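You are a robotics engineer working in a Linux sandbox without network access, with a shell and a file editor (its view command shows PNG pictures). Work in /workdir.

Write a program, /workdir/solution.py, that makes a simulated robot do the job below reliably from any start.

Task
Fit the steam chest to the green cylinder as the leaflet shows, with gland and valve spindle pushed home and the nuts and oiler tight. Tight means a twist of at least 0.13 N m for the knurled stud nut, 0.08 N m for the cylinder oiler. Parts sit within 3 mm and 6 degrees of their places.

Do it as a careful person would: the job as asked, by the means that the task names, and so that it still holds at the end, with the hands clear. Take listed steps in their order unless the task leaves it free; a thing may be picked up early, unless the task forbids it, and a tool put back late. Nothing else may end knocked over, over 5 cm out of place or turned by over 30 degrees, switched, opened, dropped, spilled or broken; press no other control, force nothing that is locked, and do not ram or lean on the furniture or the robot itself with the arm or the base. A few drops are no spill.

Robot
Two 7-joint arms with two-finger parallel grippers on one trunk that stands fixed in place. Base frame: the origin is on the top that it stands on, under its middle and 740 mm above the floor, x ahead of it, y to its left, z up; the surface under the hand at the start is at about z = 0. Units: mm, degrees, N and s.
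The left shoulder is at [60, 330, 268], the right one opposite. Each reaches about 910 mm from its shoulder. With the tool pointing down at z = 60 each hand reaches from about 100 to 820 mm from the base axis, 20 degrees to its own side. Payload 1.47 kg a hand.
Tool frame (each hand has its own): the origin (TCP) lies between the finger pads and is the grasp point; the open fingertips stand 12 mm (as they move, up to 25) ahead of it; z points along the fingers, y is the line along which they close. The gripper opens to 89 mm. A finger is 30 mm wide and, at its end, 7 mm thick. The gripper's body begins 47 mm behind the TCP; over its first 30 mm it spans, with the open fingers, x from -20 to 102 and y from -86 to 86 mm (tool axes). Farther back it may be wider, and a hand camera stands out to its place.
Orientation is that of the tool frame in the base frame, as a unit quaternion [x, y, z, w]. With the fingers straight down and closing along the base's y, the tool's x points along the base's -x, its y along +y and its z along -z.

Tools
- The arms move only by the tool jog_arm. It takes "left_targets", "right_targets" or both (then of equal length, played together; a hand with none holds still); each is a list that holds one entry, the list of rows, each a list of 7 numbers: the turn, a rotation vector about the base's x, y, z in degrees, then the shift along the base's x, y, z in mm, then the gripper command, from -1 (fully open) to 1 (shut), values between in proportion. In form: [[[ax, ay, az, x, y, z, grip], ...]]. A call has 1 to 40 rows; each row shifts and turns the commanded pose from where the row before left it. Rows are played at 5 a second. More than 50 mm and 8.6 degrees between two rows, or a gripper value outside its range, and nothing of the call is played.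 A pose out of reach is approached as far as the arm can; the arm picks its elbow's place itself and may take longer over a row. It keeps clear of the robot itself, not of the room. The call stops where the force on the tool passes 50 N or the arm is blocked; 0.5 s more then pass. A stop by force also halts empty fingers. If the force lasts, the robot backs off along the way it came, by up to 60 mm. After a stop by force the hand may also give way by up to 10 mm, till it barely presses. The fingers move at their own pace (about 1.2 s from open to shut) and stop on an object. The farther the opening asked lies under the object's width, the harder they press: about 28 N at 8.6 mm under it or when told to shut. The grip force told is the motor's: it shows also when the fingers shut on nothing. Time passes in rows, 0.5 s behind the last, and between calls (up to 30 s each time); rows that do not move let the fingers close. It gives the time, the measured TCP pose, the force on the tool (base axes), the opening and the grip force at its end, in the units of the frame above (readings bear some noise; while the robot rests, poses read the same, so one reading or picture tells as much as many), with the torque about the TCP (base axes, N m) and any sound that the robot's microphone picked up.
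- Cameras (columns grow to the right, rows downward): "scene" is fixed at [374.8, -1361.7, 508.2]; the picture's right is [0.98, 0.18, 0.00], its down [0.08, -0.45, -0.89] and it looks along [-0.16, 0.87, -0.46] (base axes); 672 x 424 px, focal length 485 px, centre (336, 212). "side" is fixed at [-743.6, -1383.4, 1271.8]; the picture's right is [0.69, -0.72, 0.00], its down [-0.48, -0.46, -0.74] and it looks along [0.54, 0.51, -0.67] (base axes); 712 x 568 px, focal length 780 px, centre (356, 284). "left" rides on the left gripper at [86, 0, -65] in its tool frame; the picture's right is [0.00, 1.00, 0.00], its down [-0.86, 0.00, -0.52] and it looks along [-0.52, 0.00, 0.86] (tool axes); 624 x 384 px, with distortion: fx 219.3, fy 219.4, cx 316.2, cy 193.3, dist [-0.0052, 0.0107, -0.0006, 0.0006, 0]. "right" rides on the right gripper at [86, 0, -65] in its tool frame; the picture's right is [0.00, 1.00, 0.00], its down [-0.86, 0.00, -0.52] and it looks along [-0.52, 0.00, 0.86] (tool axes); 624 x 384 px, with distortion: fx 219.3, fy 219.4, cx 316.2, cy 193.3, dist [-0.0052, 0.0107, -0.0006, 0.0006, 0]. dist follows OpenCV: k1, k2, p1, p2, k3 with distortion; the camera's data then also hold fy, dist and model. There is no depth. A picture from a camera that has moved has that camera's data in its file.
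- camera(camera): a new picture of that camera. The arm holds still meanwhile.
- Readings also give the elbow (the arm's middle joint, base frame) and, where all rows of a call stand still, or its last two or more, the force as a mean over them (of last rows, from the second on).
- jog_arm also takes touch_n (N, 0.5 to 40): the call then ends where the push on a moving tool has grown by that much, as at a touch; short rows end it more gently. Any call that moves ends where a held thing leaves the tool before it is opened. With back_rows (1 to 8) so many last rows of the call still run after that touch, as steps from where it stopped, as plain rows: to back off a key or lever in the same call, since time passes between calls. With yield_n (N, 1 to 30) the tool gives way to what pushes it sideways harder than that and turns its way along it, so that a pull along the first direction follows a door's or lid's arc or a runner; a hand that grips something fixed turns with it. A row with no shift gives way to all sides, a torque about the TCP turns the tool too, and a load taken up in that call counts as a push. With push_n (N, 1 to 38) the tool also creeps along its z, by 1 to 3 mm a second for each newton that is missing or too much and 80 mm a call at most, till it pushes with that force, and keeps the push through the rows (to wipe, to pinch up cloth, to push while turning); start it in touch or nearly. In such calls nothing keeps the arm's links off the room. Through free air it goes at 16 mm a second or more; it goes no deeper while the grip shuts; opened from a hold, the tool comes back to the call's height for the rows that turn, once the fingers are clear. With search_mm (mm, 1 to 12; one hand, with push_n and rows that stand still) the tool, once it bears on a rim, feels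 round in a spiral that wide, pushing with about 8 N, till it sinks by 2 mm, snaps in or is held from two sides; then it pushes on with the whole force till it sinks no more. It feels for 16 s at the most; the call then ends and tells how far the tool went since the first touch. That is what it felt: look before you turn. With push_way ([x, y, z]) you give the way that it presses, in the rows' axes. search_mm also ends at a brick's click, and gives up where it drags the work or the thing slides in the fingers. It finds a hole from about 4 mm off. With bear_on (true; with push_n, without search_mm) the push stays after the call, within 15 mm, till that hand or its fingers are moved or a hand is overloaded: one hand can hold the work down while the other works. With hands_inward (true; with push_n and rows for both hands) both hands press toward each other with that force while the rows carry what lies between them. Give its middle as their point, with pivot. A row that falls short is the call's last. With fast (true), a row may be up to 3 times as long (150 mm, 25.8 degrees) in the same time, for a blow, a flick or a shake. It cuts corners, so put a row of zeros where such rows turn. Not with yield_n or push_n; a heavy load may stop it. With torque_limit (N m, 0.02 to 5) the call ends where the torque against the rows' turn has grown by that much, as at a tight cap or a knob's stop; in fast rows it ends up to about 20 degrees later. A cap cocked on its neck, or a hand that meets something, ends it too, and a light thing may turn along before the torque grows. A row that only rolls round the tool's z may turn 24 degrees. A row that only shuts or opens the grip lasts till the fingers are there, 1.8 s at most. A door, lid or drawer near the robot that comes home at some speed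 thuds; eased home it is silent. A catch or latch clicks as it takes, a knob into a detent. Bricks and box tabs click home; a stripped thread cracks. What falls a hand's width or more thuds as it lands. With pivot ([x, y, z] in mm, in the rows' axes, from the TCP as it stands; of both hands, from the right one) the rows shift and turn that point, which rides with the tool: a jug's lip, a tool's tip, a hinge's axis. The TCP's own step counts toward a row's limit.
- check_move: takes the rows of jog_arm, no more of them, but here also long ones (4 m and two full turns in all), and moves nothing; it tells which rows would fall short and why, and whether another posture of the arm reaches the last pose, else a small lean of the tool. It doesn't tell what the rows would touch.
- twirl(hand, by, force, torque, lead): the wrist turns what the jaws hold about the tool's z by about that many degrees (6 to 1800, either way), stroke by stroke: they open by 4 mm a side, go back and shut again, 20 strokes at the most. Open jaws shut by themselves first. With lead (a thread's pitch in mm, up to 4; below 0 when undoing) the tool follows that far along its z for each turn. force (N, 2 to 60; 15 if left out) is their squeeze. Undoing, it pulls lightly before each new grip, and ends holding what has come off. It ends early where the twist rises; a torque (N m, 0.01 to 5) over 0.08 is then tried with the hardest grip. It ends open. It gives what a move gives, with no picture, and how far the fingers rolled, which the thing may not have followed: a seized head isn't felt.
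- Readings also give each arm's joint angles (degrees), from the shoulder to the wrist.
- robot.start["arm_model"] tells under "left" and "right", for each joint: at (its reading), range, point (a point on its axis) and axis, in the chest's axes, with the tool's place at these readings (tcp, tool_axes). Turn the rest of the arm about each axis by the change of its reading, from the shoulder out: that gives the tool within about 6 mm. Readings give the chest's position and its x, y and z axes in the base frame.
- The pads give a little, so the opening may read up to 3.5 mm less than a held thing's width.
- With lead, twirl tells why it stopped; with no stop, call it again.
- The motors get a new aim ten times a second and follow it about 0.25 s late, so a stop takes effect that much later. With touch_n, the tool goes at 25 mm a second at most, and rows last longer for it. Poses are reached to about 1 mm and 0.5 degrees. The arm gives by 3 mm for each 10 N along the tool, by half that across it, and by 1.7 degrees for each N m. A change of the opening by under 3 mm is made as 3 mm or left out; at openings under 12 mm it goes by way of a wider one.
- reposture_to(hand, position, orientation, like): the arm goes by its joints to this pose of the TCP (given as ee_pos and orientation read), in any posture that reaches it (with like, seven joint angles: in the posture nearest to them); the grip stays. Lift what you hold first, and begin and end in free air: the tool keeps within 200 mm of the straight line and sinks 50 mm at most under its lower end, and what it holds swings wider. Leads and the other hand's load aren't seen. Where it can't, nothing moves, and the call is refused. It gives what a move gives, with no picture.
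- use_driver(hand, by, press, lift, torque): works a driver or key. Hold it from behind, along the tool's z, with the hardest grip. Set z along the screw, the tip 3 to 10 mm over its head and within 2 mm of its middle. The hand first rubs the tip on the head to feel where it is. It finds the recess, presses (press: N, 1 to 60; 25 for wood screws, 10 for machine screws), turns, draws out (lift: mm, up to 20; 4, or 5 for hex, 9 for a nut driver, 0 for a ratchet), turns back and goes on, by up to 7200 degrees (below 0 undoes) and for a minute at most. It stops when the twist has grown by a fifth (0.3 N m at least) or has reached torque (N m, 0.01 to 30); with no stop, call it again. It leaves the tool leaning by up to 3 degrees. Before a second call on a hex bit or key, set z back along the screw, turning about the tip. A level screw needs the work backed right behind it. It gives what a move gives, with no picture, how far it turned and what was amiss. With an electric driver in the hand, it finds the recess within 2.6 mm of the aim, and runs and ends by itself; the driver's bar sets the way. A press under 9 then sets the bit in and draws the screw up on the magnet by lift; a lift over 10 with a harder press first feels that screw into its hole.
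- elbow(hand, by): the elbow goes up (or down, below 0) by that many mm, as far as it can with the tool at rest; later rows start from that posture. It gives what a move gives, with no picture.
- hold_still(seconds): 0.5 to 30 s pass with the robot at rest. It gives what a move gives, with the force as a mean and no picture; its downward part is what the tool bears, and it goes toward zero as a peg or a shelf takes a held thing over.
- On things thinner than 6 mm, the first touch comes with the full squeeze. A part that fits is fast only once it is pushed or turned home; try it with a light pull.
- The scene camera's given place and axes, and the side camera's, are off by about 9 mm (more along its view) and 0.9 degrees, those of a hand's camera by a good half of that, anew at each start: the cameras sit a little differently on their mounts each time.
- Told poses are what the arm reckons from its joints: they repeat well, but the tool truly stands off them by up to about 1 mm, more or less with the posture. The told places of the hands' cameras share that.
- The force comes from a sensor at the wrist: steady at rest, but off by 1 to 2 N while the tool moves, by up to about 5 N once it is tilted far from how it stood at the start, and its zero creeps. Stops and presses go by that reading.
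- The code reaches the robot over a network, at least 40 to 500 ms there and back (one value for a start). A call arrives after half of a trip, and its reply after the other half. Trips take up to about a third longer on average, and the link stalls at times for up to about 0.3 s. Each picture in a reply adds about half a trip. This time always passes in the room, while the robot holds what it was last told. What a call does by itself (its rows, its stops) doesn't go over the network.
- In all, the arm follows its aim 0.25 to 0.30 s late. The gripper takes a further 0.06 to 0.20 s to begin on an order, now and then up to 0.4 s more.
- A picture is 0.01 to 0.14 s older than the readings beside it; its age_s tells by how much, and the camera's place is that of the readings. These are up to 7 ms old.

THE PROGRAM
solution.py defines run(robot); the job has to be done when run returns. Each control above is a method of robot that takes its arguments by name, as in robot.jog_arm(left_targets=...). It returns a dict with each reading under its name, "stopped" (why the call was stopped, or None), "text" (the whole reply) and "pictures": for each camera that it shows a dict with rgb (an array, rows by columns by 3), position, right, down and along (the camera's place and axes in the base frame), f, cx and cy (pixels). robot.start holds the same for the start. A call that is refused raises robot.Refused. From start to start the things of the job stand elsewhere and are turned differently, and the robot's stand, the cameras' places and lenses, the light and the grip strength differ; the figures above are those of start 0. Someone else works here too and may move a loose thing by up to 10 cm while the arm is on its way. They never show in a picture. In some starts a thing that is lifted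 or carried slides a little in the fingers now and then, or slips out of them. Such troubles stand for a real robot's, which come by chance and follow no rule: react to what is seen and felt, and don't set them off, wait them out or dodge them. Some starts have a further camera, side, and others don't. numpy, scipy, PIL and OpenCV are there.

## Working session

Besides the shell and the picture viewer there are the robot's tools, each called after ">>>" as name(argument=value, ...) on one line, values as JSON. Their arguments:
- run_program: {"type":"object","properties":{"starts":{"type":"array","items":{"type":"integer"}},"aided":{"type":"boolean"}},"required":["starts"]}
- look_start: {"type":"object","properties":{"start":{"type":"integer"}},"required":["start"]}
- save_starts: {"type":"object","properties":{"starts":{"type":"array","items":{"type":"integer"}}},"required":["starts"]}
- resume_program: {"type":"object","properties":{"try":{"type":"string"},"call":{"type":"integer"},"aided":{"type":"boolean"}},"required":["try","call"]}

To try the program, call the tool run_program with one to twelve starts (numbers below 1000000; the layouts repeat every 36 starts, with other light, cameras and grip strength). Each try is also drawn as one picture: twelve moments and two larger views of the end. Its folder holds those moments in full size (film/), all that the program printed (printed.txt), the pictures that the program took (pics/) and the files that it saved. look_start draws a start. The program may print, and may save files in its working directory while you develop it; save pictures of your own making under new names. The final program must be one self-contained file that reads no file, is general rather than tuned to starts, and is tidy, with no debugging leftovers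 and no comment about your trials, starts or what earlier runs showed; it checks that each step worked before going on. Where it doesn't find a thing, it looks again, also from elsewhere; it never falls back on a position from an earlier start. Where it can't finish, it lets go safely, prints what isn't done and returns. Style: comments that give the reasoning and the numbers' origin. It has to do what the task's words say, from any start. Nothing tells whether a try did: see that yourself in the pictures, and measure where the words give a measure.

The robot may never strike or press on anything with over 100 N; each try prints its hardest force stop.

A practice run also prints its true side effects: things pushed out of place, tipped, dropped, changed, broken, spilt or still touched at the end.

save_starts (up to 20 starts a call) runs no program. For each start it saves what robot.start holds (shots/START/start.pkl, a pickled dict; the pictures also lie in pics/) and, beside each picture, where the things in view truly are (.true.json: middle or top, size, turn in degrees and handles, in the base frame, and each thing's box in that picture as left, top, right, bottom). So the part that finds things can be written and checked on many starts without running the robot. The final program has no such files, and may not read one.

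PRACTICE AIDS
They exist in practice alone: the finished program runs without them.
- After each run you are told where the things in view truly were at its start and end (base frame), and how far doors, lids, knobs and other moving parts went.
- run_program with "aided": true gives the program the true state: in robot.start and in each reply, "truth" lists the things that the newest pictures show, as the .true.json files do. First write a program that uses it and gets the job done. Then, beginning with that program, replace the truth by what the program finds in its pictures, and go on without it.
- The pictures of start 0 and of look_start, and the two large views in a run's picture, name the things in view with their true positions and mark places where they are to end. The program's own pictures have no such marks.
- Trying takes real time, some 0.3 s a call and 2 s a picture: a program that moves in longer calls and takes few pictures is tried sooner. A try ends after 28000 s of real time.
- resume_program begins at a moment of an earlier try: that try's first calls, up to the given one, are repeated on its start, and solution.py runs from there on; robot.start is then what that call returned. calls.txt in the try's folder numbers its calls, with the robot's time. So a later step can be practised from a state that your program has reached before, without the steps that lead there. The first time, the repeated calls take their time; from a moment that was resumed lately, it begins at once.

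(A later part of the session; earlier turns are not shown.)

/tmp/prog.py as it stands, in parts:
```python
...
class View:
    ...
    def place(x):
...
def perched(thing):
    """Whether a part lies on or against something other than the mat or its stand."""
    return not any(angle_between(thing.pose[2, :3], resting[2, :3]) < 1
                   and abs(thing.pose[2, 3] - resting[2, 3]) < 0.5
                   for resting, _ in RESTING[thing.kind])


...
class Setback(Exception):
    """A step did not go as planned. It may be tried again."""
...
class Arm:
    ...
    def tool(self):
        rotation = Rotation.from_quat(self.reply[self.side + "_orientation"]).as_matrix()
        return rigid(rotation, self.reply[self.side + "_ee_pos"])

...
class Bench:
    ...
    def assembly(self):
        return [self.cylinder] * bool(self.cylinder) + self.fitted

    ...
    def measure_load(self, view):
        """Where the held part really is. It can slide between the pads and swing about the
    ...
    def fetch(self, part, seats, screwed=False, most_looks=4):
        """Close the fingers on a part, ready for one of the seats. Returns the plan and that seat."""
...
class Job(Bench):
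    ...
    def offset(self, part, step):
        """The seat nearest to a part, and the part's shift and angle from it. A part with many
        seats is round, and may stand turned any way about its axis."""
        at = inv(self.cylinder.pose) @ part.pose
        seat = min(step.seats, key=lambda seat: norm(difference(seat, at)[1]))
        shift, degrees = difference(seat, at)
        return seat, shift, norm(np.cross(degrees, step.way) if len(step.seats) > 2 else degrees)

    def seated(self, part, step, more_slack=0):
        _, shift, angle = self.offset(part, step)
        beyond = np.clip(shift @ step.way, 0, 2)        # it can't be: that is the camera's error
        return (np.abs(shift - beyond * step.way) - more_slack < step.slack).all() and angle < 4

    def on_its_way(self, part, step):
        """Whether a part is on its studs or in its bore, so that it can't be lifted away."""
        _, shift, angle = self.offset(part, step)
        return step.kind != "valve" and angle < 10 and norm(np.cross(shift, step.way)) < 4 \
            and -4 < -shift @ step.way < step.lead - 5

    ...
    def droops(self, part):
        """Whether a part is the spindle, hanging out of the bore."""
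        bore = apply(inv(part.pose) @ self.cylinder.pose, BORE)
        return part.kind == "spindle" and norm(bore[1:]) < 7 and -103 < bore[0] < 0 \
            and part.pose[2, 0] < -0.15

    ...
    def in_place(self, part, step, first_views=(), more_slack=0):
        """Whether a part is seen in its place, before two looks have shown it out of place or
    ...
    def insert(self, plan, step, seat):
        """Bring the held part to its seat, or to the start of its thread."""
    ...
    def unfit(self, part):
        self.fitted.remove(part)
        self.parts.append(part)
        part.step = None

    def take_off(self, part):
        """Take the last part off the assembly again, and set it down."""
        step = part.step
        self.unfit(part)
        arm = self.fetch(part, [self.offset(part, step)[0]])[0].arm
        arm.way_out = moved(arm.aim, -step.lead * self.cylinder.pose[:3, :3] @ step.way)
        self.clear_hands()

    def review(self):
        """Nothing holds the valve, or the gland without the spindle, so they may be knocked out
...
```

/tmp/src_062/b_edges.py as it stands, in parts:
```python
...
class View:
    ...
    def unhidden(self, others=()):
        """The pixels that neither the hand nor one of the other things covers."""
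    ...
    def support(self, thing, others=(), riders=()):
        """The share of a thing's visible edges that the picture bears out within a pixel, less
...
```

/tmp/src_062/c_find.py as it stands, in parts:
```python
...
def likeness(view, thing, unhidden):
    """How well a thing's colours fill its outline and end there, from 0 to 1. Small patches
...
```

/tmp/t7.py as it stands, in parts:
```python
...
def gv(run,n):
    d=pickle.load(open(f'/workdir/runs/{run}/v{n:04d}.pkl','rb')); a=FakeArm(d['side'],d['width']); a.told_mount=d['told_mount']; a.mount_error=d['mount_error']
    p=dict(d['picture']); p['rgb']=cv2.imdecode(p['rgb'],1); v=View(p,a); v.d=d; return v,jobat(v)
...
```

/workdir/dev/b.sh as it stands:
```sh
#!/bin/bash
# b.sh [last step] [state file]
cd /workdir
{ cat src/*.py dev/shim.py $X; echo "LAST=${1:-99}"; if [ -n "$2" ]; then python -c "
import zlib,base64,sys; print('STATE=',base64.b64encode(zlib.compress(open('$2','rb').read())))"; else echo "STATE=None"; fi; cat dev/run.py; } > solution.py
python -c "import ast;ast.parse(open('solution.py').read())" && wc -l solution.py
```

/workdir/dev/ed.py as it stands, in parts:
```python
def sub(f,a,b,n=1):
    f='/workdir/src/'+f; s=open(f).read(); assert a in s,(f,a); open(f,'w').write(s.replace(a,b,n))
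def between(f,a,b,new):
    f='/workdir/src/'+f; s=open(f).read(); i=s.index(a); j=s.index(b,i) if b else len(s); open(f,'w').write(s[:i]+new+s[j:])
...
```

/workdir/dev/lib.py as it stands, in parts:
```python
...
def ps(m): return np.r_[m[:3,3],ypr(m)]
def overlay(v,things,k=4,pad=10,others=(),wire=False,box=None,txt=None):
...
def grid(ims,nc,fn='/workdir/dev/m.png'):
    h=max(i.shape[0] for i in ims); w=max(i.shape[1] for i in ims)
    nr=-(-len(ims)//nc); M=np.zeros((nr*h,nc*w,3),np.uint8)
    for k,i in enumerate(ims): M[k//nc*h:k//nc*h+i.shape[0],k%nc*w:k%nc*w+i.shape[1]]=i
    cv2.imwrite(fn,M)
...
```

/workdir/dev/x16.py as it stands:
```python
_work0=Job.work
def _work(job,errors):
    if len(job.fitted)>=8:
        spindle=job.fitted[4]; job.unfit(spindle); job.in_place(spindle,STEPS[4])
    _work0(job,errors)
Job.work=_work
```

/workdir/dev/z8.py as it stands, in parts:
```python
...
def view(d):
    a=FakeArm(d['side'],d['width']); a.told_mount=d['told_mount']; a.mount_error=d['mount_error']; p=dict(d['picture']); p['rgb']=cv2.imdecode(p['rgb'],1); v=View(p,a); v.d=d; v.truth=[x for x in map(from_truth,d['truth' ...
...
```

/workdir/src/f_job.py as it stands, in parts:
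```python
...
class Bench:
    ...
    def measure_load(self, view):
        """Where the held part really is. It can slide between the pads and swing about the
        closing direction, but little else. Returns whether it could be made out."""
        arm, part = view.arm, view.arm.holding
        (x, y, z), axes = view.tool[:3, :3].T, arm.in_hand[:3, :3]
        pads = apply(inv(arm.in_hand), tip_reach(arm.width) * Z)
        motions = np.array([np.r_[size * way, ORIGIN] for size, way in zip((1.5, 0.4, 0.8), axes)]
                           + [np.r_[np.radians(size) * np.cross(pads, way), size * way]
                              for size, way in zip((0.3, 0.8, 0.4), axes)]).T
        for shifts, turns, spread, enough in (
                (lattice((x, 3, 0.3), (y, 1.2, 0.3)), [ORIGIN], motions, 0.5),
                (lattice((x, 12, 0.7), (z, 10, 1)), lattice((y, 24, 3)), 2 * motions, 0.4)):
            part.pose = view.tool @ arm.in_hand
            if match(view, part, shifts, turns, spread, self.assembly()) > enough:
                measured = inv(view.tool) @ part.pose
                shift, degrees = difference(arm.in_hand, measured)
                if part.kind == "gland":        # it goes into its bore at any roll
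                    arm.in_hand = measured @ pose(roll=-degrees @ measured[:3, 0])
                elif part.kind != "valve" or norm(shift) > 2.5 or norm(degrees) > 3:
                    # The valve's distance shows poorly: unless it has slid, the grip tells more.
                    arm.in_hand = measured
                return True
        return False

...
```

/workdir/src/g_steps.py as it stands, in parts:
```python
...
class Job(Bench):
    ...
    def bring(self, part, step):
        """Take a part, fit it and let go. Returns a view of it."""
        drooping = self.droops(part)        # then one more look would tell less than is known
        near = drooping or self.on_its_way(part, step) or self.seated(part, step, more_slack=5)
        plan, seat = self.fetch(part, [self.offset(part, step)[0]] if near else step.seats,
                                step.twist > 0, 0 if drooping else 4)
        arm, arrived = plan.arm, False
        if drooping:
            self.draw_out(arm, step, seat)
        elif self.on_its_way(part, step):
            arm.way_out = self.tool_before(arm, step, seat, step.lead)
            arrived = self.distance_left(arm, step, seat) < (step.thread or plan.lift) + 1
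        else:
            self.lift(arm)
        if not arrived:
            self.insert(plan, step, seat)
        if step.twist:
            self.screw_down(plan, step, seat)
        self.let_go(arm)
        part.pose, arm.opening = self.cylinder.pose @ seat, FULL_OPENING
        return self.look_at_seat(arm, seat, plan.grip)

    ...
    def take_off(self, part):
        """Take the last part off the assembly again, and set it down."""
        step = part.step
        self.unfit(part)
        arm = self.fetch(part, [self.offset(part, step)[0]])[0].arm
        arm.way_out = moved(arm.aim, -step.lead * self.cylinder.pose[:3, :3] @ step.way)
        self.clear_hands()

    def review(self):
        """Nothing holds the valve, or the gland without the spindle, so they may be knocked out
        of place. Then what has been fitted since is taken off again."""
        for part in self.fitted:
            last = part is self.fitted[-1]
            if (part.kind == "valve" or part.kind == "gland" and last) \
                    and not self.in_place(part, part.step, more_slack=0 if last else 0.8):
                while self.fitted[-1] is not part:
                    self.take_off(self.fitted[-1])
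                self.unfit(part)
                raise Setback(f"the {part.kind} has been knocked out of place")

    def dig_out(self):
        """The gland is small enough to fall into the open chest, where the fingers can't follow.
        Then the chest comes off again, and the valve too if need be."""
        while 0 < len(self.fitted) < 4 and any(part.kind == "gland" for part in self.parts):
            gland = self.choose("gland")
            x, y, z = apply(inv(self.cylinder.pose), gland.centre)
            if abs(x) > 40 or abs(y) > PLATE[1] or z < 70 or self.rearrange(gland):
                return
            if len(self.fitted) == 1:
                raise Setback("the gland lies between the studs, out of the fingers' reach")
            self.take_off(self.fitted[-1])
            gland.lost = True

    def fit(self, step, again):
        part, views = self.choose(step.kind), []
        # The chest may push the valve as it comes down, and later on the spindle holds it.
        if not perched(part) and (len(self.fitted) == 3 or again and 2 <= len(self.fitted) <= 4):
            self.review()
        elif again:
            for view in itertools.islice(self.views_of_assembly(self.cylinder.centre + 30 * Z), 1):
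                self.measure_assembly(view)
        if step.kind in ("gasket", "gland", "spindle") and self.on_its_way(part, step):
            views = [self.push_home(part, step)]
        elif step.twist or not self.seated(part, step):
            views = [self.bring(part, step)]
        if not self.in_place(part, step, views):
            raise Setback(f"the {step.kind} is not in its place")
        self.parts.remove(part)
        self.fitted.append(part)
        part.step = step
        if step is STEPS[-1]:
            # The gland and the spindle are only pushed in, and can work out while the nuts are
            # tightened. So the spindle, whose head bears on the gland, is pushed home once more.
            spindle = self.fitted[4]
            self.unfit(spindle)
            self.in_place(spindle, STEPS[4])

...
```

```bash
cd /workdir && cut -c1-200 runs/066_start1122/log.txt | head -70
```

```text
1 734s hold_ r  {'seconds': 0.5} [ 160.  -690.3  300.2  119.9    0.1    0.1] e  F [-0.1, 0.0, -0.2] T [-0.01, 0.01, -0.01] w 88.8 J7 -6.7 el 558  
2 check left 2 every row is in reach
3 736s jog_a l 4  [255.3 -51.7 183.8   0.5   0.2  -0.2] e [-0.7  0.1 -0.2] F [-0.1, 0.2, -0.5] T [-0.03, 0.0, 0.0] w 88.8 J7 -119.1 el 564  
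4 camera left
   # assembly [293.71  15.46   1.38 -90.08  -0.02  -0.03] 0.65 319
   # seated spindle [28.69  0.3  -0.  ] 0.8348735060772803 0.16 0.11
5 check left 2 every row is in reach
6 738s jog_a l 4  [261.7 -71.5 183.9  30.9   0.2  -0.1] e [ 0.1  0.2 -0.1] F [0.2, 0.1, -0.7] T [-0.02, 0.04, 0.01] w 88.8 J7 -86.2 el 562  
7 camera left
   # assembly [292.93  14.28   1.96 -89.99   0.    -0.02] 0.67 309
   # seated spindle [11.9   1.25  0.55] 0.516637195831277 0.15 0.07
8 check left 6 every row is in reach
9 744s jog_a l 20  [ 335.9  -51.3  183.3 -179.4    0.3   -0. ] e [-0.1 -0.5 -0.7] F [0.1, 0.2, -0.7] T [-0.01, 0.02, 0.01] w 88.8 J7 55.7 el 558  
10 camera left
   # assembly [295.69  13.77   1.14 -89.44  -0.02   0.03] 0.68 309
   # seated spindle [18.49 -0.04 -0.4 ] 0.022173670681942582 0.1 0.01
11 check left 2 every row is in reach
12 747s jog_a l 4  [330.2 -71.6 183.6 150.7  -0.    0.1] e [-0.7 -0.8 -0.4] F [0.4, 0.3, -0.7] T [-0.03, 0.05, 0.01] w 88.8 J7 29.1 el 555  
13 camera left
   # assembly [295.72  13.16   1.27 -89.57  -0.01   0.03] 0.62 276
   # seated spindle [11.01 -1.02  0.33] 0.16209934104361307 0.17 0.03
   # drooping [105.7   -1.38  64.72  -0.12  22.77  -0.05] 0.99
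===== 8 the valve spindle cpu 5 real 13
14 check left 12 every row is in reach
15 757s jog_a l 25  [ 158.9  689.8  300.3 -120.3    0.     0.3] e [-1.1 -0.2  0.3] F [0.2, -0.1, -0.6] T [0.02, 0.03, 0.0] w 88.8 J7 1.7 el 545  
16 759s jog_a r 1  [ 160.  -690.3  300.1  119.9    0.1    0.1] e [-0.2 -0.2  0.2] F [0.1, -0.2, 0.2] T [0.01, 0.05, -0.01] w 28.8 J7 -6.7 el 558  
17 check right 13 every row is in reach
18 764s jog_a r 21  [ 294.8 -111.8  124.8  -89.7  -19.9   -0.1] e [-0.4  1.2  0.2] F [-0.2, -0.2, -0.1] T [0.02, 0.01, -0.01] w 28.8 J7 -74.7 el 552  
   # grasp spindle (array([0., 1., 0.]), 15)  [ 295.22 -113.     69.62  -89.68  -20.     -0.01] 0.0
19 768s jog_a r 14 {'touch_n': 6} [ 295.3 -113.    69.9  -89.9  -19.9    0. ] e [ 0.1 -0.   0.3] F [-0.3, 0.2, 0.2] T [-0.05, -0.02, -0.01] w 28.8 J7 -86.9 el 564  
20 769s jog_a r 1  [ 295.3 -113.1   69.8  -89.9  -19.9    0. ] e [ 0.1 -0.1  0.1] F [0.2, 0.0, 0.3] T [-0.05, 0.01, -0.04] w 14.8 J7 -86.8 el 564  
21 776s jog_a r 29 {'touch_n': 9} [ 295.4 -181.4  105.8  -89.8    2.7    0.1] e [-0.5  0.7  0.8] F [0.1, 0.1, -0.3] T [-0.04, 0.04, -0.01] w 14.5 J7 -57.2 el 554  
22 check right 4 every row is in reach
23 779s jog_a r 4  [295.9 -90.4 176.8 -89.8   2.7   0.1] e [-0.5 -0.5  0.4] F [0.2, -0.1, -0.4] T [-0.02, 0.06, -0.01] w 14.5 J7 -47.3 el 559  
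24 camera right
   # assembly [297.11  13.46  -0.68 -90.37   0.     0.  ] 0.73 138
25 782s jog_a r 5  [ 295.5 -177.3  177.3  -90.9   21.4    0. ] e [-0.3  0.1  0.9] F [0.1, 0.2, 0.0] T [-0.03, 0.04, -0.01] w 14.5 J7 -43.0 el 558  ['heard: thud']
26 785s jog_a r 10 {'touch_n': 5} [ 295.1 -176.9  129.9  -90.9   21.4    0. ] e [-0.7  0.5  0.6] F [0.1, -0.2, -0.2] T [0.01, 0.04, -0.01] w 14.5 J7 -39.7 el 563  
27 786s jog_a r 1  [ 295.  -177.   129.8  -90.9   21.4    0. ] e [-1.2  0.6  0.3] F [-0.2, 0.1, -0.1] T [-0.02, 0.0, 0.0] w 14.5 J7 -39.7 el 563  
28 787s jog_a r 1  [ 296.3 -177.9  129.5  -90.9   21.4    0. ] e [-0.5  0.   0. ] F [0.1, 0.1, -0.2] T [-0.03, 0.04, -0.01] w 14.5 J7 -39.8 el 563  
29 788s jog_a r 1  [ 296.2 -177.9  129.5  -90.9   21.4    0. ] e [-0.2 -0.4  0. ] F [-0.2, 0.0, -0.1] T [-0.02, -0.01, 0.01] w 14.5 J7 -39.8 el 563  
30 camera right
31 790s jog_a r 3  [ 295.5 -173.5  129.9  -90.5    2.2    0.3] e [-0.7 -0.1  0.4] F [0.1, 0.1, 0.2] T [-0.03, 0.04, 0.0] w 14.5 J7 -56.0 el 550  
32 791s jog_a r 5 {'touch_n': 5} [ 295.5 -173.2  105.4  -90.3    2.4    0.2] e [-0.7  0.2 -0. ] F [0.1, 0.1, 0.2] T [-0.04, 0.04, 0.0] w 14.5 J7 -55.4 el 556  
33 792s jog_a r 1  [ 295.6 -173.1  105.7  -90.3    2.3    0.2] e [-1.   0.4  0.3] F [-0.1, -0.2, 0.1] T [0.0, 0.02, 0.0] w 14.5 J7 -55.4 el 556  
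34 793s jog_a r 1  [ 296.8 -173.   105.8  -90.3    2.3    0.2] e [-0.2  0.8  0.4] F [0.0, 0.0, 0.3] T [-0.02, 0.02, 0.0] w 14.5 J7 -55.5 el 556  
35 794s jog_a r 1  [ 296.9 -174.2  105.4  -90.3    2.3    0.2] e [ 0.4 -0.1 -0. ] F [0.3, -0.2, 0.3] T [0.0, 0.07, 0.0] w 14.5 J7 -55.6 el 556  
36 803s jog_a r 40 {'touch_n': 3} [ 296.1 -125.9  106.4  -90.3    2.3    0.2] e [-0.7  0.2  1. ] F [0.0, -0.1, -0.1] T [-0.01, 0.03, -0.01] w 14.5 J7 -49.4 el 562  
37 812s jog_a r 40 {'touch_n': 3} [296.  -78.3 105.4 -90.3   2.4   0.2] e [-1.1 -0.2 -0. ] F [0.1, -0.1, 0.1] T [-0.01, 0.03, -0.01] w 14.5 J7 -43.3 el 565  
38 815s jog_a r 14 {'touch_n': 3} [295.7 -61.3 105.6 -90.7   2.4   0.2] e [-1.5  0.   0.2] F [-0.7, -0.1, 0.0] T [-0.03, 0.02, 0.06] w 14.5 J7 -40.8 el 565  
39 816s jog_a r 1  [295.7 -61.5 105.5 -90.7   2.4   0.2] e [-1.3 -0.2  0.1] F [-0.5, 0.1, 0.3] T [0.0, 0.04, 0.07] w 14.5 J7 -40.8 el 565  
   # slide spindle -1.9 [-0.8   0.3   0.    0.   -0.03  0.07]
40 818s jog_a r 6 {'push_n': 6, 'push_way': [0.01, 1.0, 0.0]} [295.7 -60.4 105.  -90.6   2.6   0. ] e [-1.3  0.9 -0.4] F [-0.9, -7.0, 0.7] T [0.01, 0.07, 0.13] w 14.5 J7 -40.6 el 565  
41 819s jog_a r 1  [295.5 -60.4 105.4 -90.7   2.6   0.2] e [-1.5  2.1  0. ] F [0.0, -2.7, -0.4] T [-0.09, 0.08, 0.03] w 14.5 J7 -40.4 el 565  
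   # eased -3.0 [-0.3  -2.5  -0.7  -0.09  0.01  0.03]
42 821s jog_a r 1  [296.6 -59.8 105.8 -90.7   2.6   0.2] e [-0.4  2.7  0.4] F [0.1, 0.0, 0.5] T [0.0, 0.04, -0.01] w 26.5 J7 -40.4 el 565  
43 822s jog_a r 3  [296.  -60.1 115.9 -90.7   2.6   0.2] e [-1.   2.4  0.5] F [0.2, -0.1, 0.3] T [0.0, 0.06, -0.01] w 26.5 J7 -40.8 el 565  
44 824s jog_a r 3  [296.  -60.5 150.9 -90.7   2.5   0.1] e [-0.9  1.9  0.5] F [0.2, -0.2, 0.5] T [0.02, 0.05, -0.01] w 26.5 J7 -42.0 el 564  
45 check right 1 every row is in reach
46 825s jog_a r 1  [295.1 -87.4 174.3 -90.4   2.8  -0.2] e [-1.3  2.2 -0.1] F [0.3, 0.0, 0.1] T [-0.01, 0.08, -0.01] w 88.5 J7 -45.9 el 560  
47 camera right
   # assembly [297.11  13.52  -0.6  -90.4   -0.    -0.  ] 0.76 148
   # seated spindle [16.22  0.31  0.24] 0.7760134627560431 0.29 0.31
48 check right 4 every row is in reach
49 830s jog_a r 12  [255.5 -48.3 182.3  -0.3   0.3  -0.1] e [-1.2  3.  -0. ] F [-0.4, -0.1, 0.7] T [0.01, -0.02, -0.01] w 88.5 J7 -125.1 el 560  
50 camera right
   # assembly [296.07  13.51   0.29 -90.85  -0.03  -0.05] 0.74 305
   # seated spindle [29.57  0.2   0.2 ] 0.1430841498994202 0.16 0.28
51 check right 8 every row is in reach
52 837s jog_a r 28  [332.2 -71.4 182.5 149.6   0.4  -0. ] e [1.  0.4 0.2] F [0.1, -0.1, 0.4] T [-0.01, 0.04, 0.0] w 88.5 J7 65.8 el 562  
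```

View /workdir/runs/066_start1122/film.png

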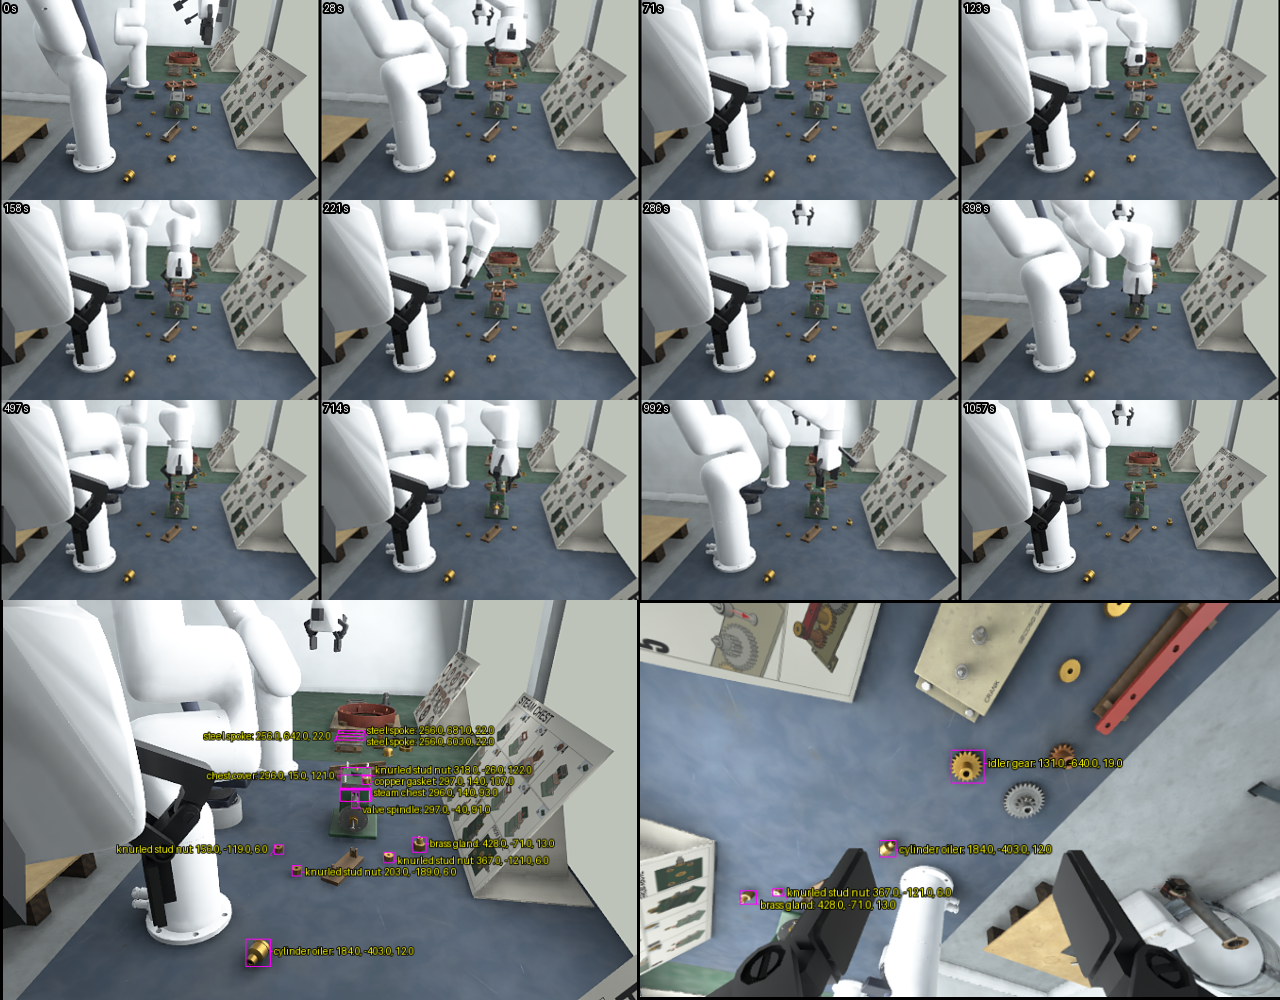

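```bash
cd /workdir && cat /tmp/t7.py; sed -n 1,80p dev/lib.py; sed -n 1,177p src/e_plan.py
```

```text
import sys; sys.path.insert(0,'/workdir/dev')
from lib import *
def gv(run,n):
    d=pickle.load(open(f'/workdir/runs/{run}/v{n:04d}.pkl','rb')); a=FakeArm(d['side'],d['width']); a.told_mount=d['told_mount']; a.mount_error=d['mount_error']
    p=dict(d['picture']); p['rgb']=cv2.imdecode(p['rgb'],1); v=View(p,a); v.d=d; return v,jobat(v)
if __name__=='__main__':
  ims=[]
  for run,n in (('050_start3',229),('050_start3',232),('044_start1',206),('045_start12',165),('045_start0',236),('045_start41',196),('045_start8',169),('044_start41',254)):
    v,j=gv(run,n); g=v.arm.holding or [t for t in j.parts if t.kind=='gland'][0]
    if not v.arm.holding:
        j.measure_assembly(v); row=[]
        for r in range(-30,30,6):
            g.pose=j.cylinder.pose@STEPS[3].seats[0]@pose(roll=r); x,y,z=j.cylinder.pose[:3,:3].T
            v.scan(g,lattice((x,3,.5),(y,1,.5)),[ORIGIN],j.things()); fit_edges([v],{g:[.7,.7,.7,3,1,1]},j.things(),reaches=(2,1.5)); row.append((v.support(g,j.things()),g.pose))
        print(run,n,np.array([r[0] for r in row])); g.pose=max(row,key=lambda r:r[0])[1]
    c=v.pixels(g.centre).astype(int); box=np.clip(np.r_[c-35,c+35],0,np.r_[v.size,v.size]); ims.append(overlay(v,[g],k=5,box=box,others=j.things(),txt=run+str(n)))
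  grid(ims,4)
import glob,pickle,sys,os,json,time
src=''.join(open(f).read() for f in sorted(glob.glob('/workdir/src/*.py')))
open('/tmp/prog.py','w').write(src)
exec(compile(src,'/tmp/prog.py','exec'))
np.set_printoptions(precision=2,suppress=True,linewidth=170)
MOUNT=rigid(Rotation.from_matrix(np.array([[0,1,0],[-.857,0,-.515],[-.515,0,.857]]).T).as_matrix(),[86,0,-65])
class FakeArm:
    def __init__(s,side='right',width=89): s.side=side; s.width=width; s.told_mount=MOUNT; s.mount_error=np.eye(4); s.mat_colour=np.array([-0.25,0,4.4])
def ypr(m):
    return Rotation.from_matrix(m[:3,:3]).as_euler('ZYX',degrees=True)
def ps(m): return np.r_[m[:3,3],ypr(m)]
def overlay(v,things,k=4,pad=10,others=(),wire=False,box=None,txt=None):
    U=[];W=[]
    for t in things:
        P,T=v.visible_edges(t,list(things)+list(others)); U.append(v.pixels(apply(t.pose,P))); W.append(v.pixels(apply(t.pose,t.shape.corners)))
    u=np.vstack(U); w=np.vstack(W)
    a=np.clip(w.min(0).astype(int)-pad,0,v.size-8); b=np.clip(w.max(0).astype(int)+pad,a+8,v.size)
    if box is not None: a=np.array(box[:2]); b=np.array(box[2:])
    if k is None: k=max(1,min(8,int(min(470/(b-a)[0],470/(b-a)[1])*4)/4))
    im=cv2.resize(v.rgb[a[1]:b[1],a[0]:b[0],::-1],None,fx=k,fy=k,interpolation=cv2.INTER_CUBIC)
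    if wire:
        for t in things:
            for c,C,_ in t.shape.solids:
                h=cv2.convexHull((((v.pixels(apply(t.pose,C))-a+.5)*k-.5)*16).astype(np.int32)); cv2.polylines(im,[h],True,(0,255,255),1,16,4)
    for p in (u-a+.5)*k-.5: cv2.circle(im,(int(p[0]*16),int(p[1]*16)),20,(0,0,255),-1,16,4)
    if txt: cv2.putText(im,txt,(3,14),0,.45,(255,255,255),1,16)
    return im
def grid(ims,nc,fn='/workdir/dev/m.png'):
    h=max(i.shape[0] for i in ims); w=max(i.shape[1] for i in ims)
    nr=-(-len(ims)//nc); M=np.zeros((nr*h,nc*w,3),np.uint8)
    for k,i in enumerate(ims): M[k//nc*h:k//nc*h+i.shape[0],k%nc*w:k%nc*w+i.shape[1]]=i
    cv2.imwrite(fn,M)
KIND={'green cylinder':'cylinder','copper gasket':'gasket','slide valve':'valve','steam chest':'chest','brass gland':'gland','valve spindle':'spindle','chest cover':'cover','knurled stud nut':'nut','cylinder oiler':'oiler'}
def from_truth(t):
    k=KIND.get(t['name'])
    if not k: return None
    R=pose(yaw=t['yaw'])
    if k=='oiler' and t['tilt']>45: R=pose(yaw=t['yaw']+180,pitch=86)
    mid=SHAPES[k].middle if k!='cylinder' else np.array([19,0,65])
    R[:3,3]=np.array(t['centre'])-R[:3,:3]@mid
    return Thing(k,R)
def load(run,cal=True):
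    A={'left':FakeArm('left'),'right':FakeArm('right')}; V=[]
    for f in sorted(glob.glob(f'/workdir/runs/{run}/v*.pkl')):
        d=pickle.load(open(f,'rb')); a=A[d['side']]; a.width=d.get('width',89); a.told_mount=d.get('told_mount',MOUNT)
        if 'mount_error' in d: a.mount_error=d['mount_error']
        p=dict(d['picture']); p['rgb']=cv2.imdecode(p['rgb'],1); v=View(p,a); v.d=d; v.n=int(f[-8:-4]); v.truth=[x for x in map(from_truth,d['truth'] or []) if x]; v.run=run; V.append(v)
    f=f'/workdir/runs/{run}/cal.pkl'
    if cal and os.path.exists(f):
        for h,m in pickle.load(open(f,'rb')).items(): A[h].mount_error=m
    return V,A
def world(V):
    o={}
    for v in V:
        for t in v.truth: o[(t.kind,tuple(t.centre.round()))]=t
    return list(o.values())
def note(*a): print('  #',*a)
def jobat(v):
    """a Job as it was when the picture was taken"""
    d=v.d; j=Job.__new__(Job); a=v.arm; a.mount_error=d['mount_error']; a.width=d['width']; a.in_hand=d['in_hand']; a.holding=None
    j.arms=[a]; j.parts=[]; j.fitted=[]; j.stands=[]; j.heights=None; j.columns=[]; j.bore_known=False
    for k,p,s in d['things']:
        t=Thing(k,p)
        if k=='cylinder': j.cylinder=t
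        elif k in('rack','rest'): j.stands.append(t)
        elif s is None or isinstance(s,str): j.parts.append(t); t.lost=s=='lost'
        else:
            t.step=STEPS[s] if np.ndim(s)==0 else min([x for x in STEPS if x.kind==k],key=lambda x:norm(x.seats[0][:3,3]-s[:3,3])); j.fitted.append(t)
    j.fitted.sort(key=lambda t:[x.name for x in STEPS].index(t.step.name))
    if d['holding']: a.holding=min([t for t in j.parts if t.kind==d['holding']],key=lambda t:norm(t.centre-v.tool[:3,3]))
    return j
def getv(run,n):
    return [v for v in load(run)[0] if v.n==n][0]
def state(run,name):
    f=glob.glob(f'/workdir/runs/{run}/{name}*.pkl'); f.sort(key=lambda x:int(x.split('_')[-1][:-4])); st=pickle.load(open(f[0],'rb'))
    job=Job.__new__(Job); job.arms=[]
    for side,d in zip(('left','right'),st['arms']):
        a=Arm.__new__(Arm); a.__dict__.update(d); a.side=side; a.holding=a.in_hand=a.way_out=a.taken_from=None; a.calibrated=True; job.arms.append(a)
    job.left,job.right=job.arms
    job.cylinder=Thing('cylinder',st['cyl']); job.parts=[]; job.fitted=[]; job.stands=[Thing(k,p) for k,p in st['stands']]; job.searches=0; job.ready=True


# ------------------------------------------------------------------------------------------
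# Choosing a grip
# ------------------------------------------------------------------------------------------
def patch(xs=(0,), ys=(0,), zs=(0,)):
    return np.array(list(itertools.product(xs, ys, zs)), float)


# A hold is a closing direction and a width, and the points where the pads may bear (all in the
# part's frame). The pad has to reach some way beyond such a point for it to count, and may stand
# up to slide mm off their middle. It has to bear along the least length. The less handy holds
# have a cost.
Hold = collections.namedtuple("Hold", "across width points reach slide cost least",
                              defaults=(24, 0, 5))

# A gasket that lies flat leaves no room below its edges, and level fingertips ride over them.
# Leaning fingers catch it with their lowest corners, which are set down beside its middle.
PINCH = Hold(Y, 58, patch(), 0, cost=60)
HOLDS = {
    "gasket": [Hold(Y, 58, patch(xs=range(-42, 43, 2)), 2.5), PINCH,
               *(Hold(Y, 14, patch(xs=range(-28, 29, 2), ys=[y]), 2.5, 8, 25) for y in (-22, 22))],
    "valve": [Hold(Y, 28, patch(xs=range(-14, 15, 2), zs=range(7, 22, 2)), 1),
              Hold(X, 30, patch(ys=range(-13, 14, 2), zs=range(7, 22, 2)), 1, cost=15)],
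    # The chest weighs 6 N, and swings between the pads if they are 20 mm off its middle.
    "chest": [Hold(Y, 58, patch(range(-42, 43, 3), zs=range(9, 26, 3)), 1, 8),
              *(Hold(Y, 14, patch(range(-27, 28, 3), [y], range(9, 26, 3)), 1, 8, 25)
                for y in (-22, 22)),
              *(Hold(Z, 26, patch(range(-30, 31, 3), y + np.arange(-6, 7, 3), [13]), 1, 8, 25)
                for y in (-22, 22))],
    "gland": [*(Hold(across, 23, patch(xs=range(1, 14)), 4) for across in Shape.spokes(X, 6)[:3]),
              *(Hold(across, 11.6, patch(xs=range(-10, 0)), 2, cost=40)
                for across in Shape.spokes(X, 12)[:6]),
              Hold(X, 25.4, patch([0.7], range(-3, 4), range(-3, 4)), 2, cost=25)],
    "spindle": [hold for across in Shape.spokes(X, 18)[:9] for hold in (
        Hold(across, 15, patch(xs=range(1, 24)), 4),
        Hold(across, 6, patch(xs=range(-66, -18, 2)), 3, cost=60))],
    "cover": [Hold(Y, 58, patch(xs=range(-42, 43, 2), zs=(3, 4.5, 6)), 1)],
    # Friction still holds a nut if the pads end just short of its middle, as beside a column.
    "nut": [Hold(across, 17.6, patch(zs=range(3, 12)), reach, cost=cost, least=3.5)
            for across in Shape.spokes(Z, 36)[:18] for reach, cost in ((1, 0), (-1.5, 70))],
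    "oiler": [*(Hold(across, 25.6, patch(zs=range(17, 31)), 3) for across in Shape.spokes(Z, 24)[:12]),
              Hold(Z, 38, patch(range(-3, 4), range(-3, 4), [19]), 2, cost=25)],
}
LEANS = (0, 10, -10, 20, -20, 25, 30, -30, 36, -43, -55)

# The grip is the tool's pose in the part's frame. The part has to be let go lift above its
# goal if the fingers would otherwise touch down first.
Plan = collections.namedtuple("Plan", "arm hold grip opening goal lift")


def above(tool, distance=55):
    """A pose to come down from, sliding along the pads. From 55 mm, the camera sees the part
    ahead of the fingers. Close to the robot itself, the hand comes the way that it points."""
    across, place = tool[:3, 1], tool[:3, 3]
    close = norm(place[:2]) < 120 or column_gap(place) < 140
    return moved(tool, distance * (-tool[:3, 2] if close else unit(Z - across[2] * across)))


@functools.lru_cache(maxsize=None)
def finger_points(*openings):
    """The leading edges of the fingers, at each of some openings."""
    rim = [(x, y, 0) for x in (-15, -7.5, 0, 7.5, 15) for y in (0, 7)]
    rim += [(x, 14, -8) for x in (-12, 0, 12)]
    rim += [(x, y, z) for x in (-15, 15) for y in (0, 7) for z in (-6, -12, -20, -30)]
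    return np.array([(x, side * (opening / 2 + y), tip_reach(opening) + z)
                     for opening in openings for side in (-1, 1) for x, y, z in rim])


def pad_places(hold, frame, centred):
    """Ways to shift the tool from a frame so that the pads bear well, and what each costs."""
    if hold is PINCH:
        return np.array([(15 * np.sign(frame[2, 0]), 0, -tip_reach(hold.width))]), np.zeros(1)
    points, slide = apply(inv(frame), hold.points)[:, ::2], 0 if centred else hold.slide
    slides, depths = (a.ravel() for a in np.meshgrid(np.arange(-slide, slide + 1, 2.0),
                                                    np.arange(-8, 18, 1.0)))
    bears = (np.abs(points[:, 0] - slides[:, None]) <= 15 - hold.reach / 2) \
        & (points[:, 1] <= depths[:, None] - hold.reach + 0.01)
    share = bears / np.maximum(bears.sum(1, keepdims=True), 1)
    middle = share @ points
    # What keeps a part from swinging between the pads is the length along which they bear.
    length = np.sqrt(12 * np.maximum((share @ points ** 2 - middle ** 2).sum(1), 1e-6))
    # The farther they reach past it, the more surely they have it.
    spare = depths - points[:, 1].min()
    cost = (150 / length + 12 * (1 - bears.sum(1) / max(bears.sum(1).max(), 1)) + 0.1 * depths
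            + 0.3 * np.abs(middle[:, 0] - slides) + 0.5 * np.abs(middle[:, 0])
            + np.maximum(0, 14 - spare))
    good = length > hold.least
    return np.c_[slides, 0 * slides, depths - tip_reach(hold.width)][good], cost[good]


def ways_to_take(thing, hold, frame, ground, screwed):
    """Where the pads can go so that the hand is clear of what is around a part: rows of a cost,
    an opening and a shift from the frame."""
    shifts, grip_cost = pad_places(hold, frame, screwed)
    start, rows = thing.pose @ frame, [np.zeros((0, 5))]
    for gap, extra in [(4, 0)] if hold is PINCH else [(7, 0), (4, 10)]:
        widths = hold.width + gap * np.arange(3)
        fingers = apply(start, finger_points(*widths) + shifts[:, None])
        cost = grip_cost + extra + nearness(fingers)
        clear = (ground.room(fingers, 0.5 * gap) >= (-0.8 if hold is PINCH else 1.5)) & (cost < np.inf)
        # The rest of the hand only needs a rough check: one for every 6 mm along the pads.
        for band in np.unique(shifts[clear, 0] // 6):
            these = clear & (shifts[:, 0] // 6 == band)
            body = body_cost(start @ pose(shifts[these][cost[these].argmin()]), widths[2], ground)
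            if body < np.inf:
                rows.append(np.c_[cost + body, np.full(len(cost), widths[2]), shifts][these])
    return np.vstack(rows)


def body_cost(tool, opening, ground):
    """Infinite unless the hand behind the fingertips is clear, also as it comes down."""
    skin = hand_shape(round(opening)).skin
    if ground.room(apply(tool, skin[skin[:, 2] < -25]), 5) < 5:
        return np.inf
    return max(nearness(apply(at, skin[skin[:, 2] > -200])) for at in (tool, above(tool)))


def complete_plan(arm, thing, hold, frame, goal, ways, ground):
    """Of the ways to take a part, the best one that is also clear at the goal, with its cost."""
    order = np.argsort(ways[:, 0])
    ways = ways[np.r_[order[:120], order[120::7]]]
    points = finger_points(hold.width, hold.width + 8) + ways[:, None, 2:]
    lift = np.maximum((-0.8 if hold is PINCH else 1.5)
                      - ground.room(apply(goal @ frame, points), 2.5), 0)
    if thing.kind == "gasket":
        # It is gripped past its underside, so it has to fall the last bit along the studs.
        limit, cost = 12, 25 * ((lift > 0) & (goal[2, 3] + lift > SHOULDER - 1.5))
    elif thing.kind == "nut":
        # It is too small to be tipped over and set down before a corner of the fingers lands.
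        limit, cost = 14 * (goal[2, 3] < 50), 3 * lift
    else:
        limit, cost = 4 * (goal[2, 3] < 50), 20 * lift
    cost = np.where(lift > limit + 0.01, np.inf, ways[:, 0] + cost)
    best = cost.argmin()
    grip, opening = frame @ pose(ways[best, 2:]), ways[best, 1]
    if cost[best] == np.inf or body_cost(goal @ grip, opening, ground) == np.inf:
        return np.inf, None
    return cost[best], Plan(arm, hold, grip, opening, goal, lift[best])


def plans(arms, thing, goals, ground, screwed=False):
    """Ways to take a part and bring it to one of the goals, each a pose with a cost, without
    letting go in between; the best first. One to be screwed on is gripped along its axis."""
    queue, goal_poses = [], np.array([goal for goal, _ in goals])
    for hold, side, lean in itertools.product(HOLDS[thing.kind], (-1, 1), LEANS):
        across = side * thing.pose[:3, :3] @ hold.across
        roll = 90 - angle_between(across, Z)
        start = pose(apply(thing.pose, hold.points.mean(0)), heading(across) - 90, roll=roll) \
            @ tool_pose(ORIGIN, 0, lean)
        frame = inv(thing.pose) @ start
        if abs(roll) > 45 or screwed and frame[2, 2] > -0.999 \
                or hold is PINCH and not 14 < angle_between(frame[:3, 2], -Z) < 33:
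            continue
        # Checking for room takes time, so it is put off until a plan's turn has come.
        ways = functools.cache(functools.partial(ways_to_take, thing, hold, frame, ground, screwed))
        # Leaning back from the spindle's head, the camera can see its tip.
        blind = thing.kind == "spindle" and (frame[0, 2] > -0.3 or frame[0, 0] < 0)
        ends = goal_poses @ frame
        upright = np.flatnonzero((np.abs(ends[:, 2, 1]) < 0.1) & (ends[:, 2, 2] < -0.5))
        for arm in arms:
            effort = 12 if arm.parked else min(10, 0.2 * norm(difference(arm.aim, start)[1]))
            effort += arm.strain(start) + 0.3 * abs(lean) + 0.5 * abs(roll) + 35 * blind + hold.cost
            effort += 150 * sum(other is arm and norm(difference(at, start)[1]) < 8
                                for other, at in thing.failed_grips)
            for i in upright if effort < np.inf else ():
                (goal, extra), end = goals[i], ends[i]
                cost = effort + extra + arm.strain(end) + 0.3 * angle_between(end[:3, 2], -Z)
                queue.append((cost, len(queue), None, (arm, thing, hold, frame, goal), ways))
    heapq.heapify(queue)
    while queue and queue[0][0] < np.inf:
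        cost, number, plan, draft, ways = heapq.heappop(queue)
        if plan:
            yield plan
        elif len(ways()):
            extra, plan = complete_plan(*draft, ways(), ground)
            heapq.heappush(queue, (cost + extra, number, plan, None, None))
```

```bash
cd /workdir && cat > /tmp/h1.py <<'EOF'
import sys; sys.path.insert(0,'/tmp'); sys.path.insert(0,'/workdir/dev')
from t7 import *
ims=[]
for n in (24,30):
    v,j=gv('066_start1122',n); s=v.arm.holding
    print([ (t['name'],t['centre'],t['tilt']) for t in v.d['truth'] if t['name'] in('valve spindle','brass gland','slide valve')])
    s.pose=v.tool@v.arm.in_hand; print(ps(s.pose), s.centre)
    box=np.array([200,40,430,384])
    ims.append(overlay(v,[s],k=2,box=box,txt='before'))
    print(j.measure_load(v)); s.pose=v.tool@v.arm.in_hand; print(ps(s.pose), s.centre, v.support(s,j.assembly()), likeness(v,s,v.unhidden([])))
    ims.append(overlay(v,[s],k=2,box=box,txt='after'))
grid(ims,4)
EOF
python /tmp/h1.py; grep -n '"valve"\|"spindle"\|"gland"' src/a_shapes.py; sed -n '/^def match/,/^def /p' src/b_edges.py src/c_find.py
```

```text
[('slide valve', [296.0, 16.0, 89.0], 0), ('brass gland', [296.0, -61.0, 164.0], 34), ('valve spindle', [296.0, -34.0, 165.0], 15)]
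[296.62 -73.1  165.34 -89.82   0.18   0.08] [296.5  -34.1  165.46]
True
[296.59 -60.83 147.81 -89.4   18.9    0.19] [296.2  -23.93 160.44] 0.46017699115044247 0.6120203366006661
[('slide valve', [296.0, 16.0, 89.0], 0), ('brass gland', [428.0, -71.0, 13.0], 90), ('valve spindle', [297.0, -129.0, 100.0], 24)]
[ 297.6  -159.14   92.64  -90.54    0.28   -0.05] [ 297.97 -120.14   92.83]
True
[ 297.15 -168.27  112.38  -90.64  -18.74   -0.17] [ 297.56 -131.34   99.86] 0.8865979381443299 0.7482538506313668
379:SHAPES = {"cylinder": cylinder_shape(), "gasket": gasket_shape(), "valve": valve_shape(),
380:          "chest": chest_shape(), "gland": gland_shape(), "spindle": spindle_shape(),
def match(view, part, shifts, turns, spread, others):
    """Search for a part about its pose and fit it; returns its support. The gland is gripped by
    two corners of its hexagon and may roll off them, so it is tried at every roll."""
    start, results = part.pose, []
    for roll in sorted(range(-24, 31, 6), key=abs) if part.kind == "gland" else [0]:
        part.pose = start @ pose(roll=roll)
        view.scan(part, shifts, turns, others)
        fit_edges([view], {part: spread}, others, reaches=(2.5, 2, 1.5))
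        results.append((view.support(part, others), part.pose))
    support, part.pose = max(results, key=lambda result: result[0])
    return support


def calibrate(views, anchor):
```

View /workdir/dev/m.png

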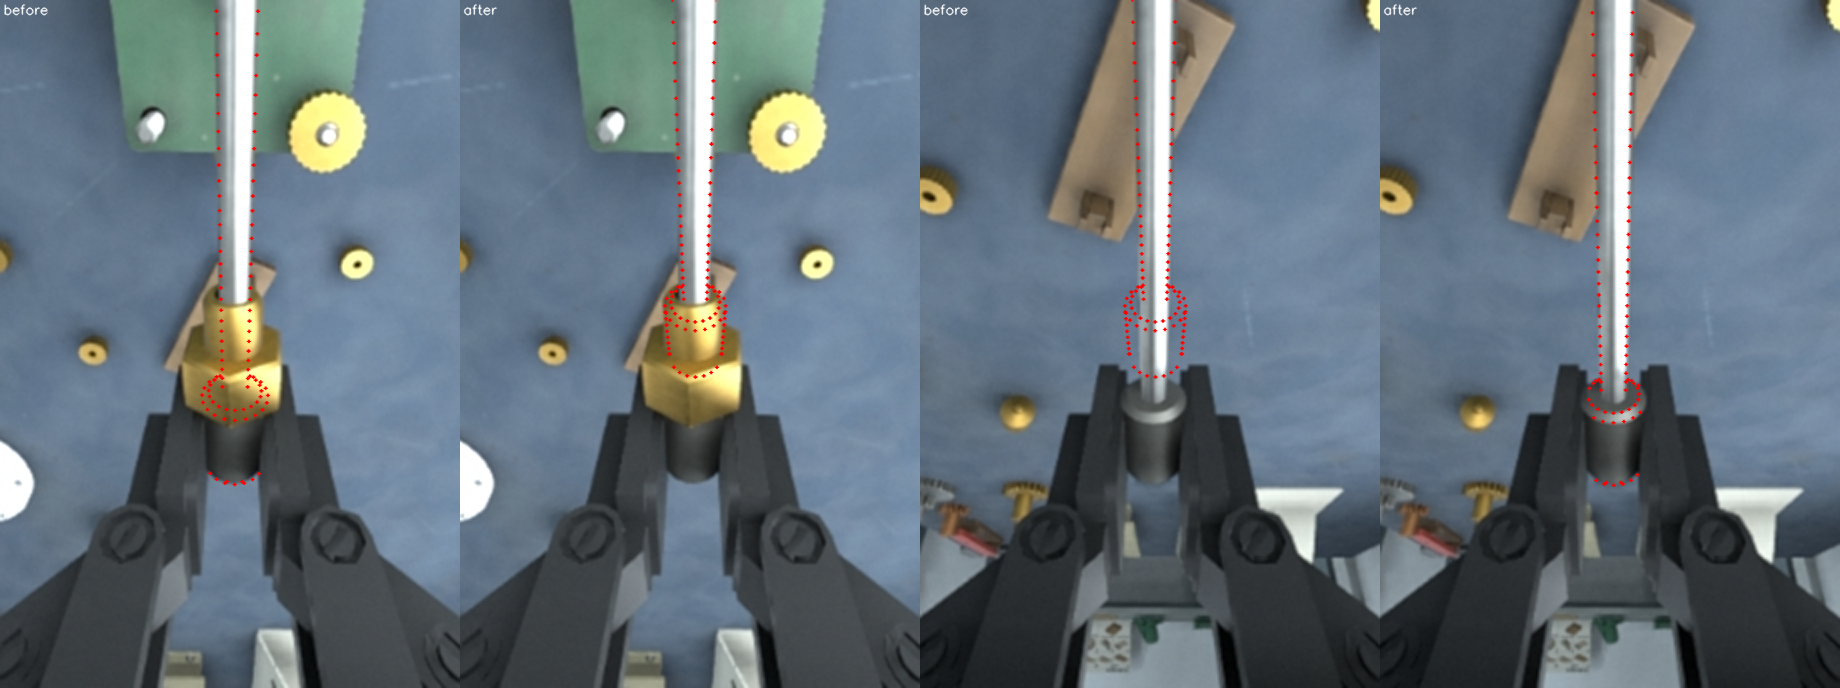

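```bash
cd /workdir && cat dev/ed.py; sed -n '/^class Thing/,/^def /p' src/*.py | head -40; sed -n 278,302p src/f_job.py; sed -n '/^def perched/,/^def /p' src/*.py
```

```text
def sub(f,a,b,n=1):
    f='/workdir/src/'+f; s=open(f).read(); assert a in s,(f,a); open(f,'w').write(s.replace(a,b,n))
def between(f,a,b,new):
    f='/workdir/src/'+f; s=open(f).read(); i=s.index(a); j=s.index(b,i) if b else len(s); open(f,'w').write(s[:i]+new+s[j:])
A,B,C,D,E,F,G='a_shapes.py b_edges.py c_find.py d_motion.py e_plan.py f_job.py g_steps.py'.split()
class Thing:
    def __init__(self, kind, at, shape=None):
        self.kind, self.pose = kind, at
        self.shape = shape or SHAPES[kind]
        self.score = 0.0        # how well it matched the pictures in which it was found
        self.lost = False       # then the pose only tells where it was last known to be
        self.stand = None       # the wood on which it was laid out, until it is taken off
        self.failed_grips = []  # an arm and a tool pose each
        self.shoved = ORIGIN    # the way that it was last pushed
        self.step = None        # once it is fitted: the step of the leaflet

    @property
    def centre(self):
        return apply(self.pose, self.shape.middle)

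    def at(self, other_pose):
        return Thing(self.kind, other_pose, self.shape)


# ------------------------------------------------------------------------------------------
# Pictures, and poses from their edges
# ------------------------------------------------------------------------------------------
def camera_pose(picture):
                return
        raise Setback("neither end of the chest could be seen")

    # ---- handling ------------------------------------------------------------------------
    def pick_up(self, part, goals, screwed=False, most_looks=4):
        """Close the fingers on a part so that it can be brought to one of the goals. Returns
        the plan, or None if no arm has such a grip."""
        out_of_reach, seen_by, seen_from = [], None, None
        for looks in itertools.count():
            if part.kind == "chest" and not self.bore_known:
                self.find_bore(part)
            for plan in plans(self.arms, part, goals, self.ground(part), screwed):
                arm, tool = plan.arm, part.pose @ plan.grip
                if not any(other is arm and norm(difference(at, tool)[1]) < 8
                           for other, at in out_of_reach):
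                    self.use(arm)
                    arm.opening = plan.opening
                    if arm.travel(above(tool), self.ground(), [tool, above(tool, 32)]):
                        break
                    out_of_reach.append((arm, tool))
            else:
                return None
            # The arm's errors change with its posture, so the last look is from about here. If
            # the part won't show from here, the looks from other sides have to do.
            if looks == most_looks or \
def perched(thing):
    """Whether a part lies on or against something other than the mat or its stand."""
    return not any(angle_between(thing.pose[2, :3], resting[2, :3]) < 1
                   and abs(thing.pose[2, 3] - resting[2, 3]) < 0.5
                   for resting, _ in RESTING[thing.kind])


def find(view, kinds, known=(), as_laid_out=False):
```

```bash
cd /workdir && cat > /tmp/e1.py <<'EOF'
import sys; sys.path.insert(0,'/workdir/dev')
from ed import *
sub(A,'''        self.step = None        # once it is fitted: the step of the leaflet
''','''        self.laden = False      # for the spindle: the gland has come out and rides on it
        self.step = None        # once it is fitted: the step of the leaflet
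''')
sub(F,'''        arm, part = view.arm, view.arm.holding
        (x, y, z), axes''','''        arm, part = view.arm, view.arm.holding
        if part.laden:      # the gland would be taken for the spindle's head
            return False
        (x, y, z), axes''')
sub(G,'''        drooping = self.droops(part)        # then one more look would tell less than is known
        near = drooping or self.on_its_way(part, step) or self.seated(part, step, more_slack=5)
        plan, seat = self.fetch(part, [self.offset(part, step)[0]] if near else step.seats,
                                step.twist > 0, 0 if drooping else 4)
        arm, arrived = plan.arm, False
        if drooping:''','''        part.laden = self.droops(part)      # then one more look would tell less than is known
        near = part.laden or self.on_its_way(part, step) or self.seated(part, step, more_slack=5)
        plan, seat = self.fetch(part, [self.offset(part, step)[0]] if near else step.seats,
                                step.twist > 0, 0 if part.laden else 4)
        arm, arrived = plan.arm, False
        if part.laden:''')
between(G,'    def review(self):','    def dig_out','''    def review(self):
        """Without the spindle nothing holds the gland or the valve, so they may be knocked out
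        of place. To put the valve back, what has been fitted since is taken off again."""
        for part in self.fitted:
            valve = part.kind == "valve" and len(self.fitted) <= 4
            hemmed_in = valve and part is not self.fitted[-1]
            if (valve or part.kind == "gland") \\
                    and not self.in_place(part, part.step, more_slack=0.8 * hemmed_in):
                while valve and self.fitted[-1] is not part:
                    self.take_off(self.fitted[-1])
                self.unfit(part)
                raise Setback(f"the {part.kind} has been knocked out of place")

''')
sub(G,'''        if not perched(part) and (len(self.fitted) == 3 or again and 2 <= len(self.fitted) <= 4):
''','''        if not perched(part) and (step.kind == "gland" or again and step.kind in ("chest", "spindle")):
''')
sub(G,'''        """Take the last part off''','''        """Take the last part off''')
sub(G,'''            spindle = self.fitted[4]
''','''            spindle = next(part for part in self.fitted if part.kind == "spindle")
''')
EOF
python /tmp/e1.py && X="dev/x16.py" dev/b.sh 9 runs/062_start1122/s09_295.pkl
```

```text
2725 solution.py
```

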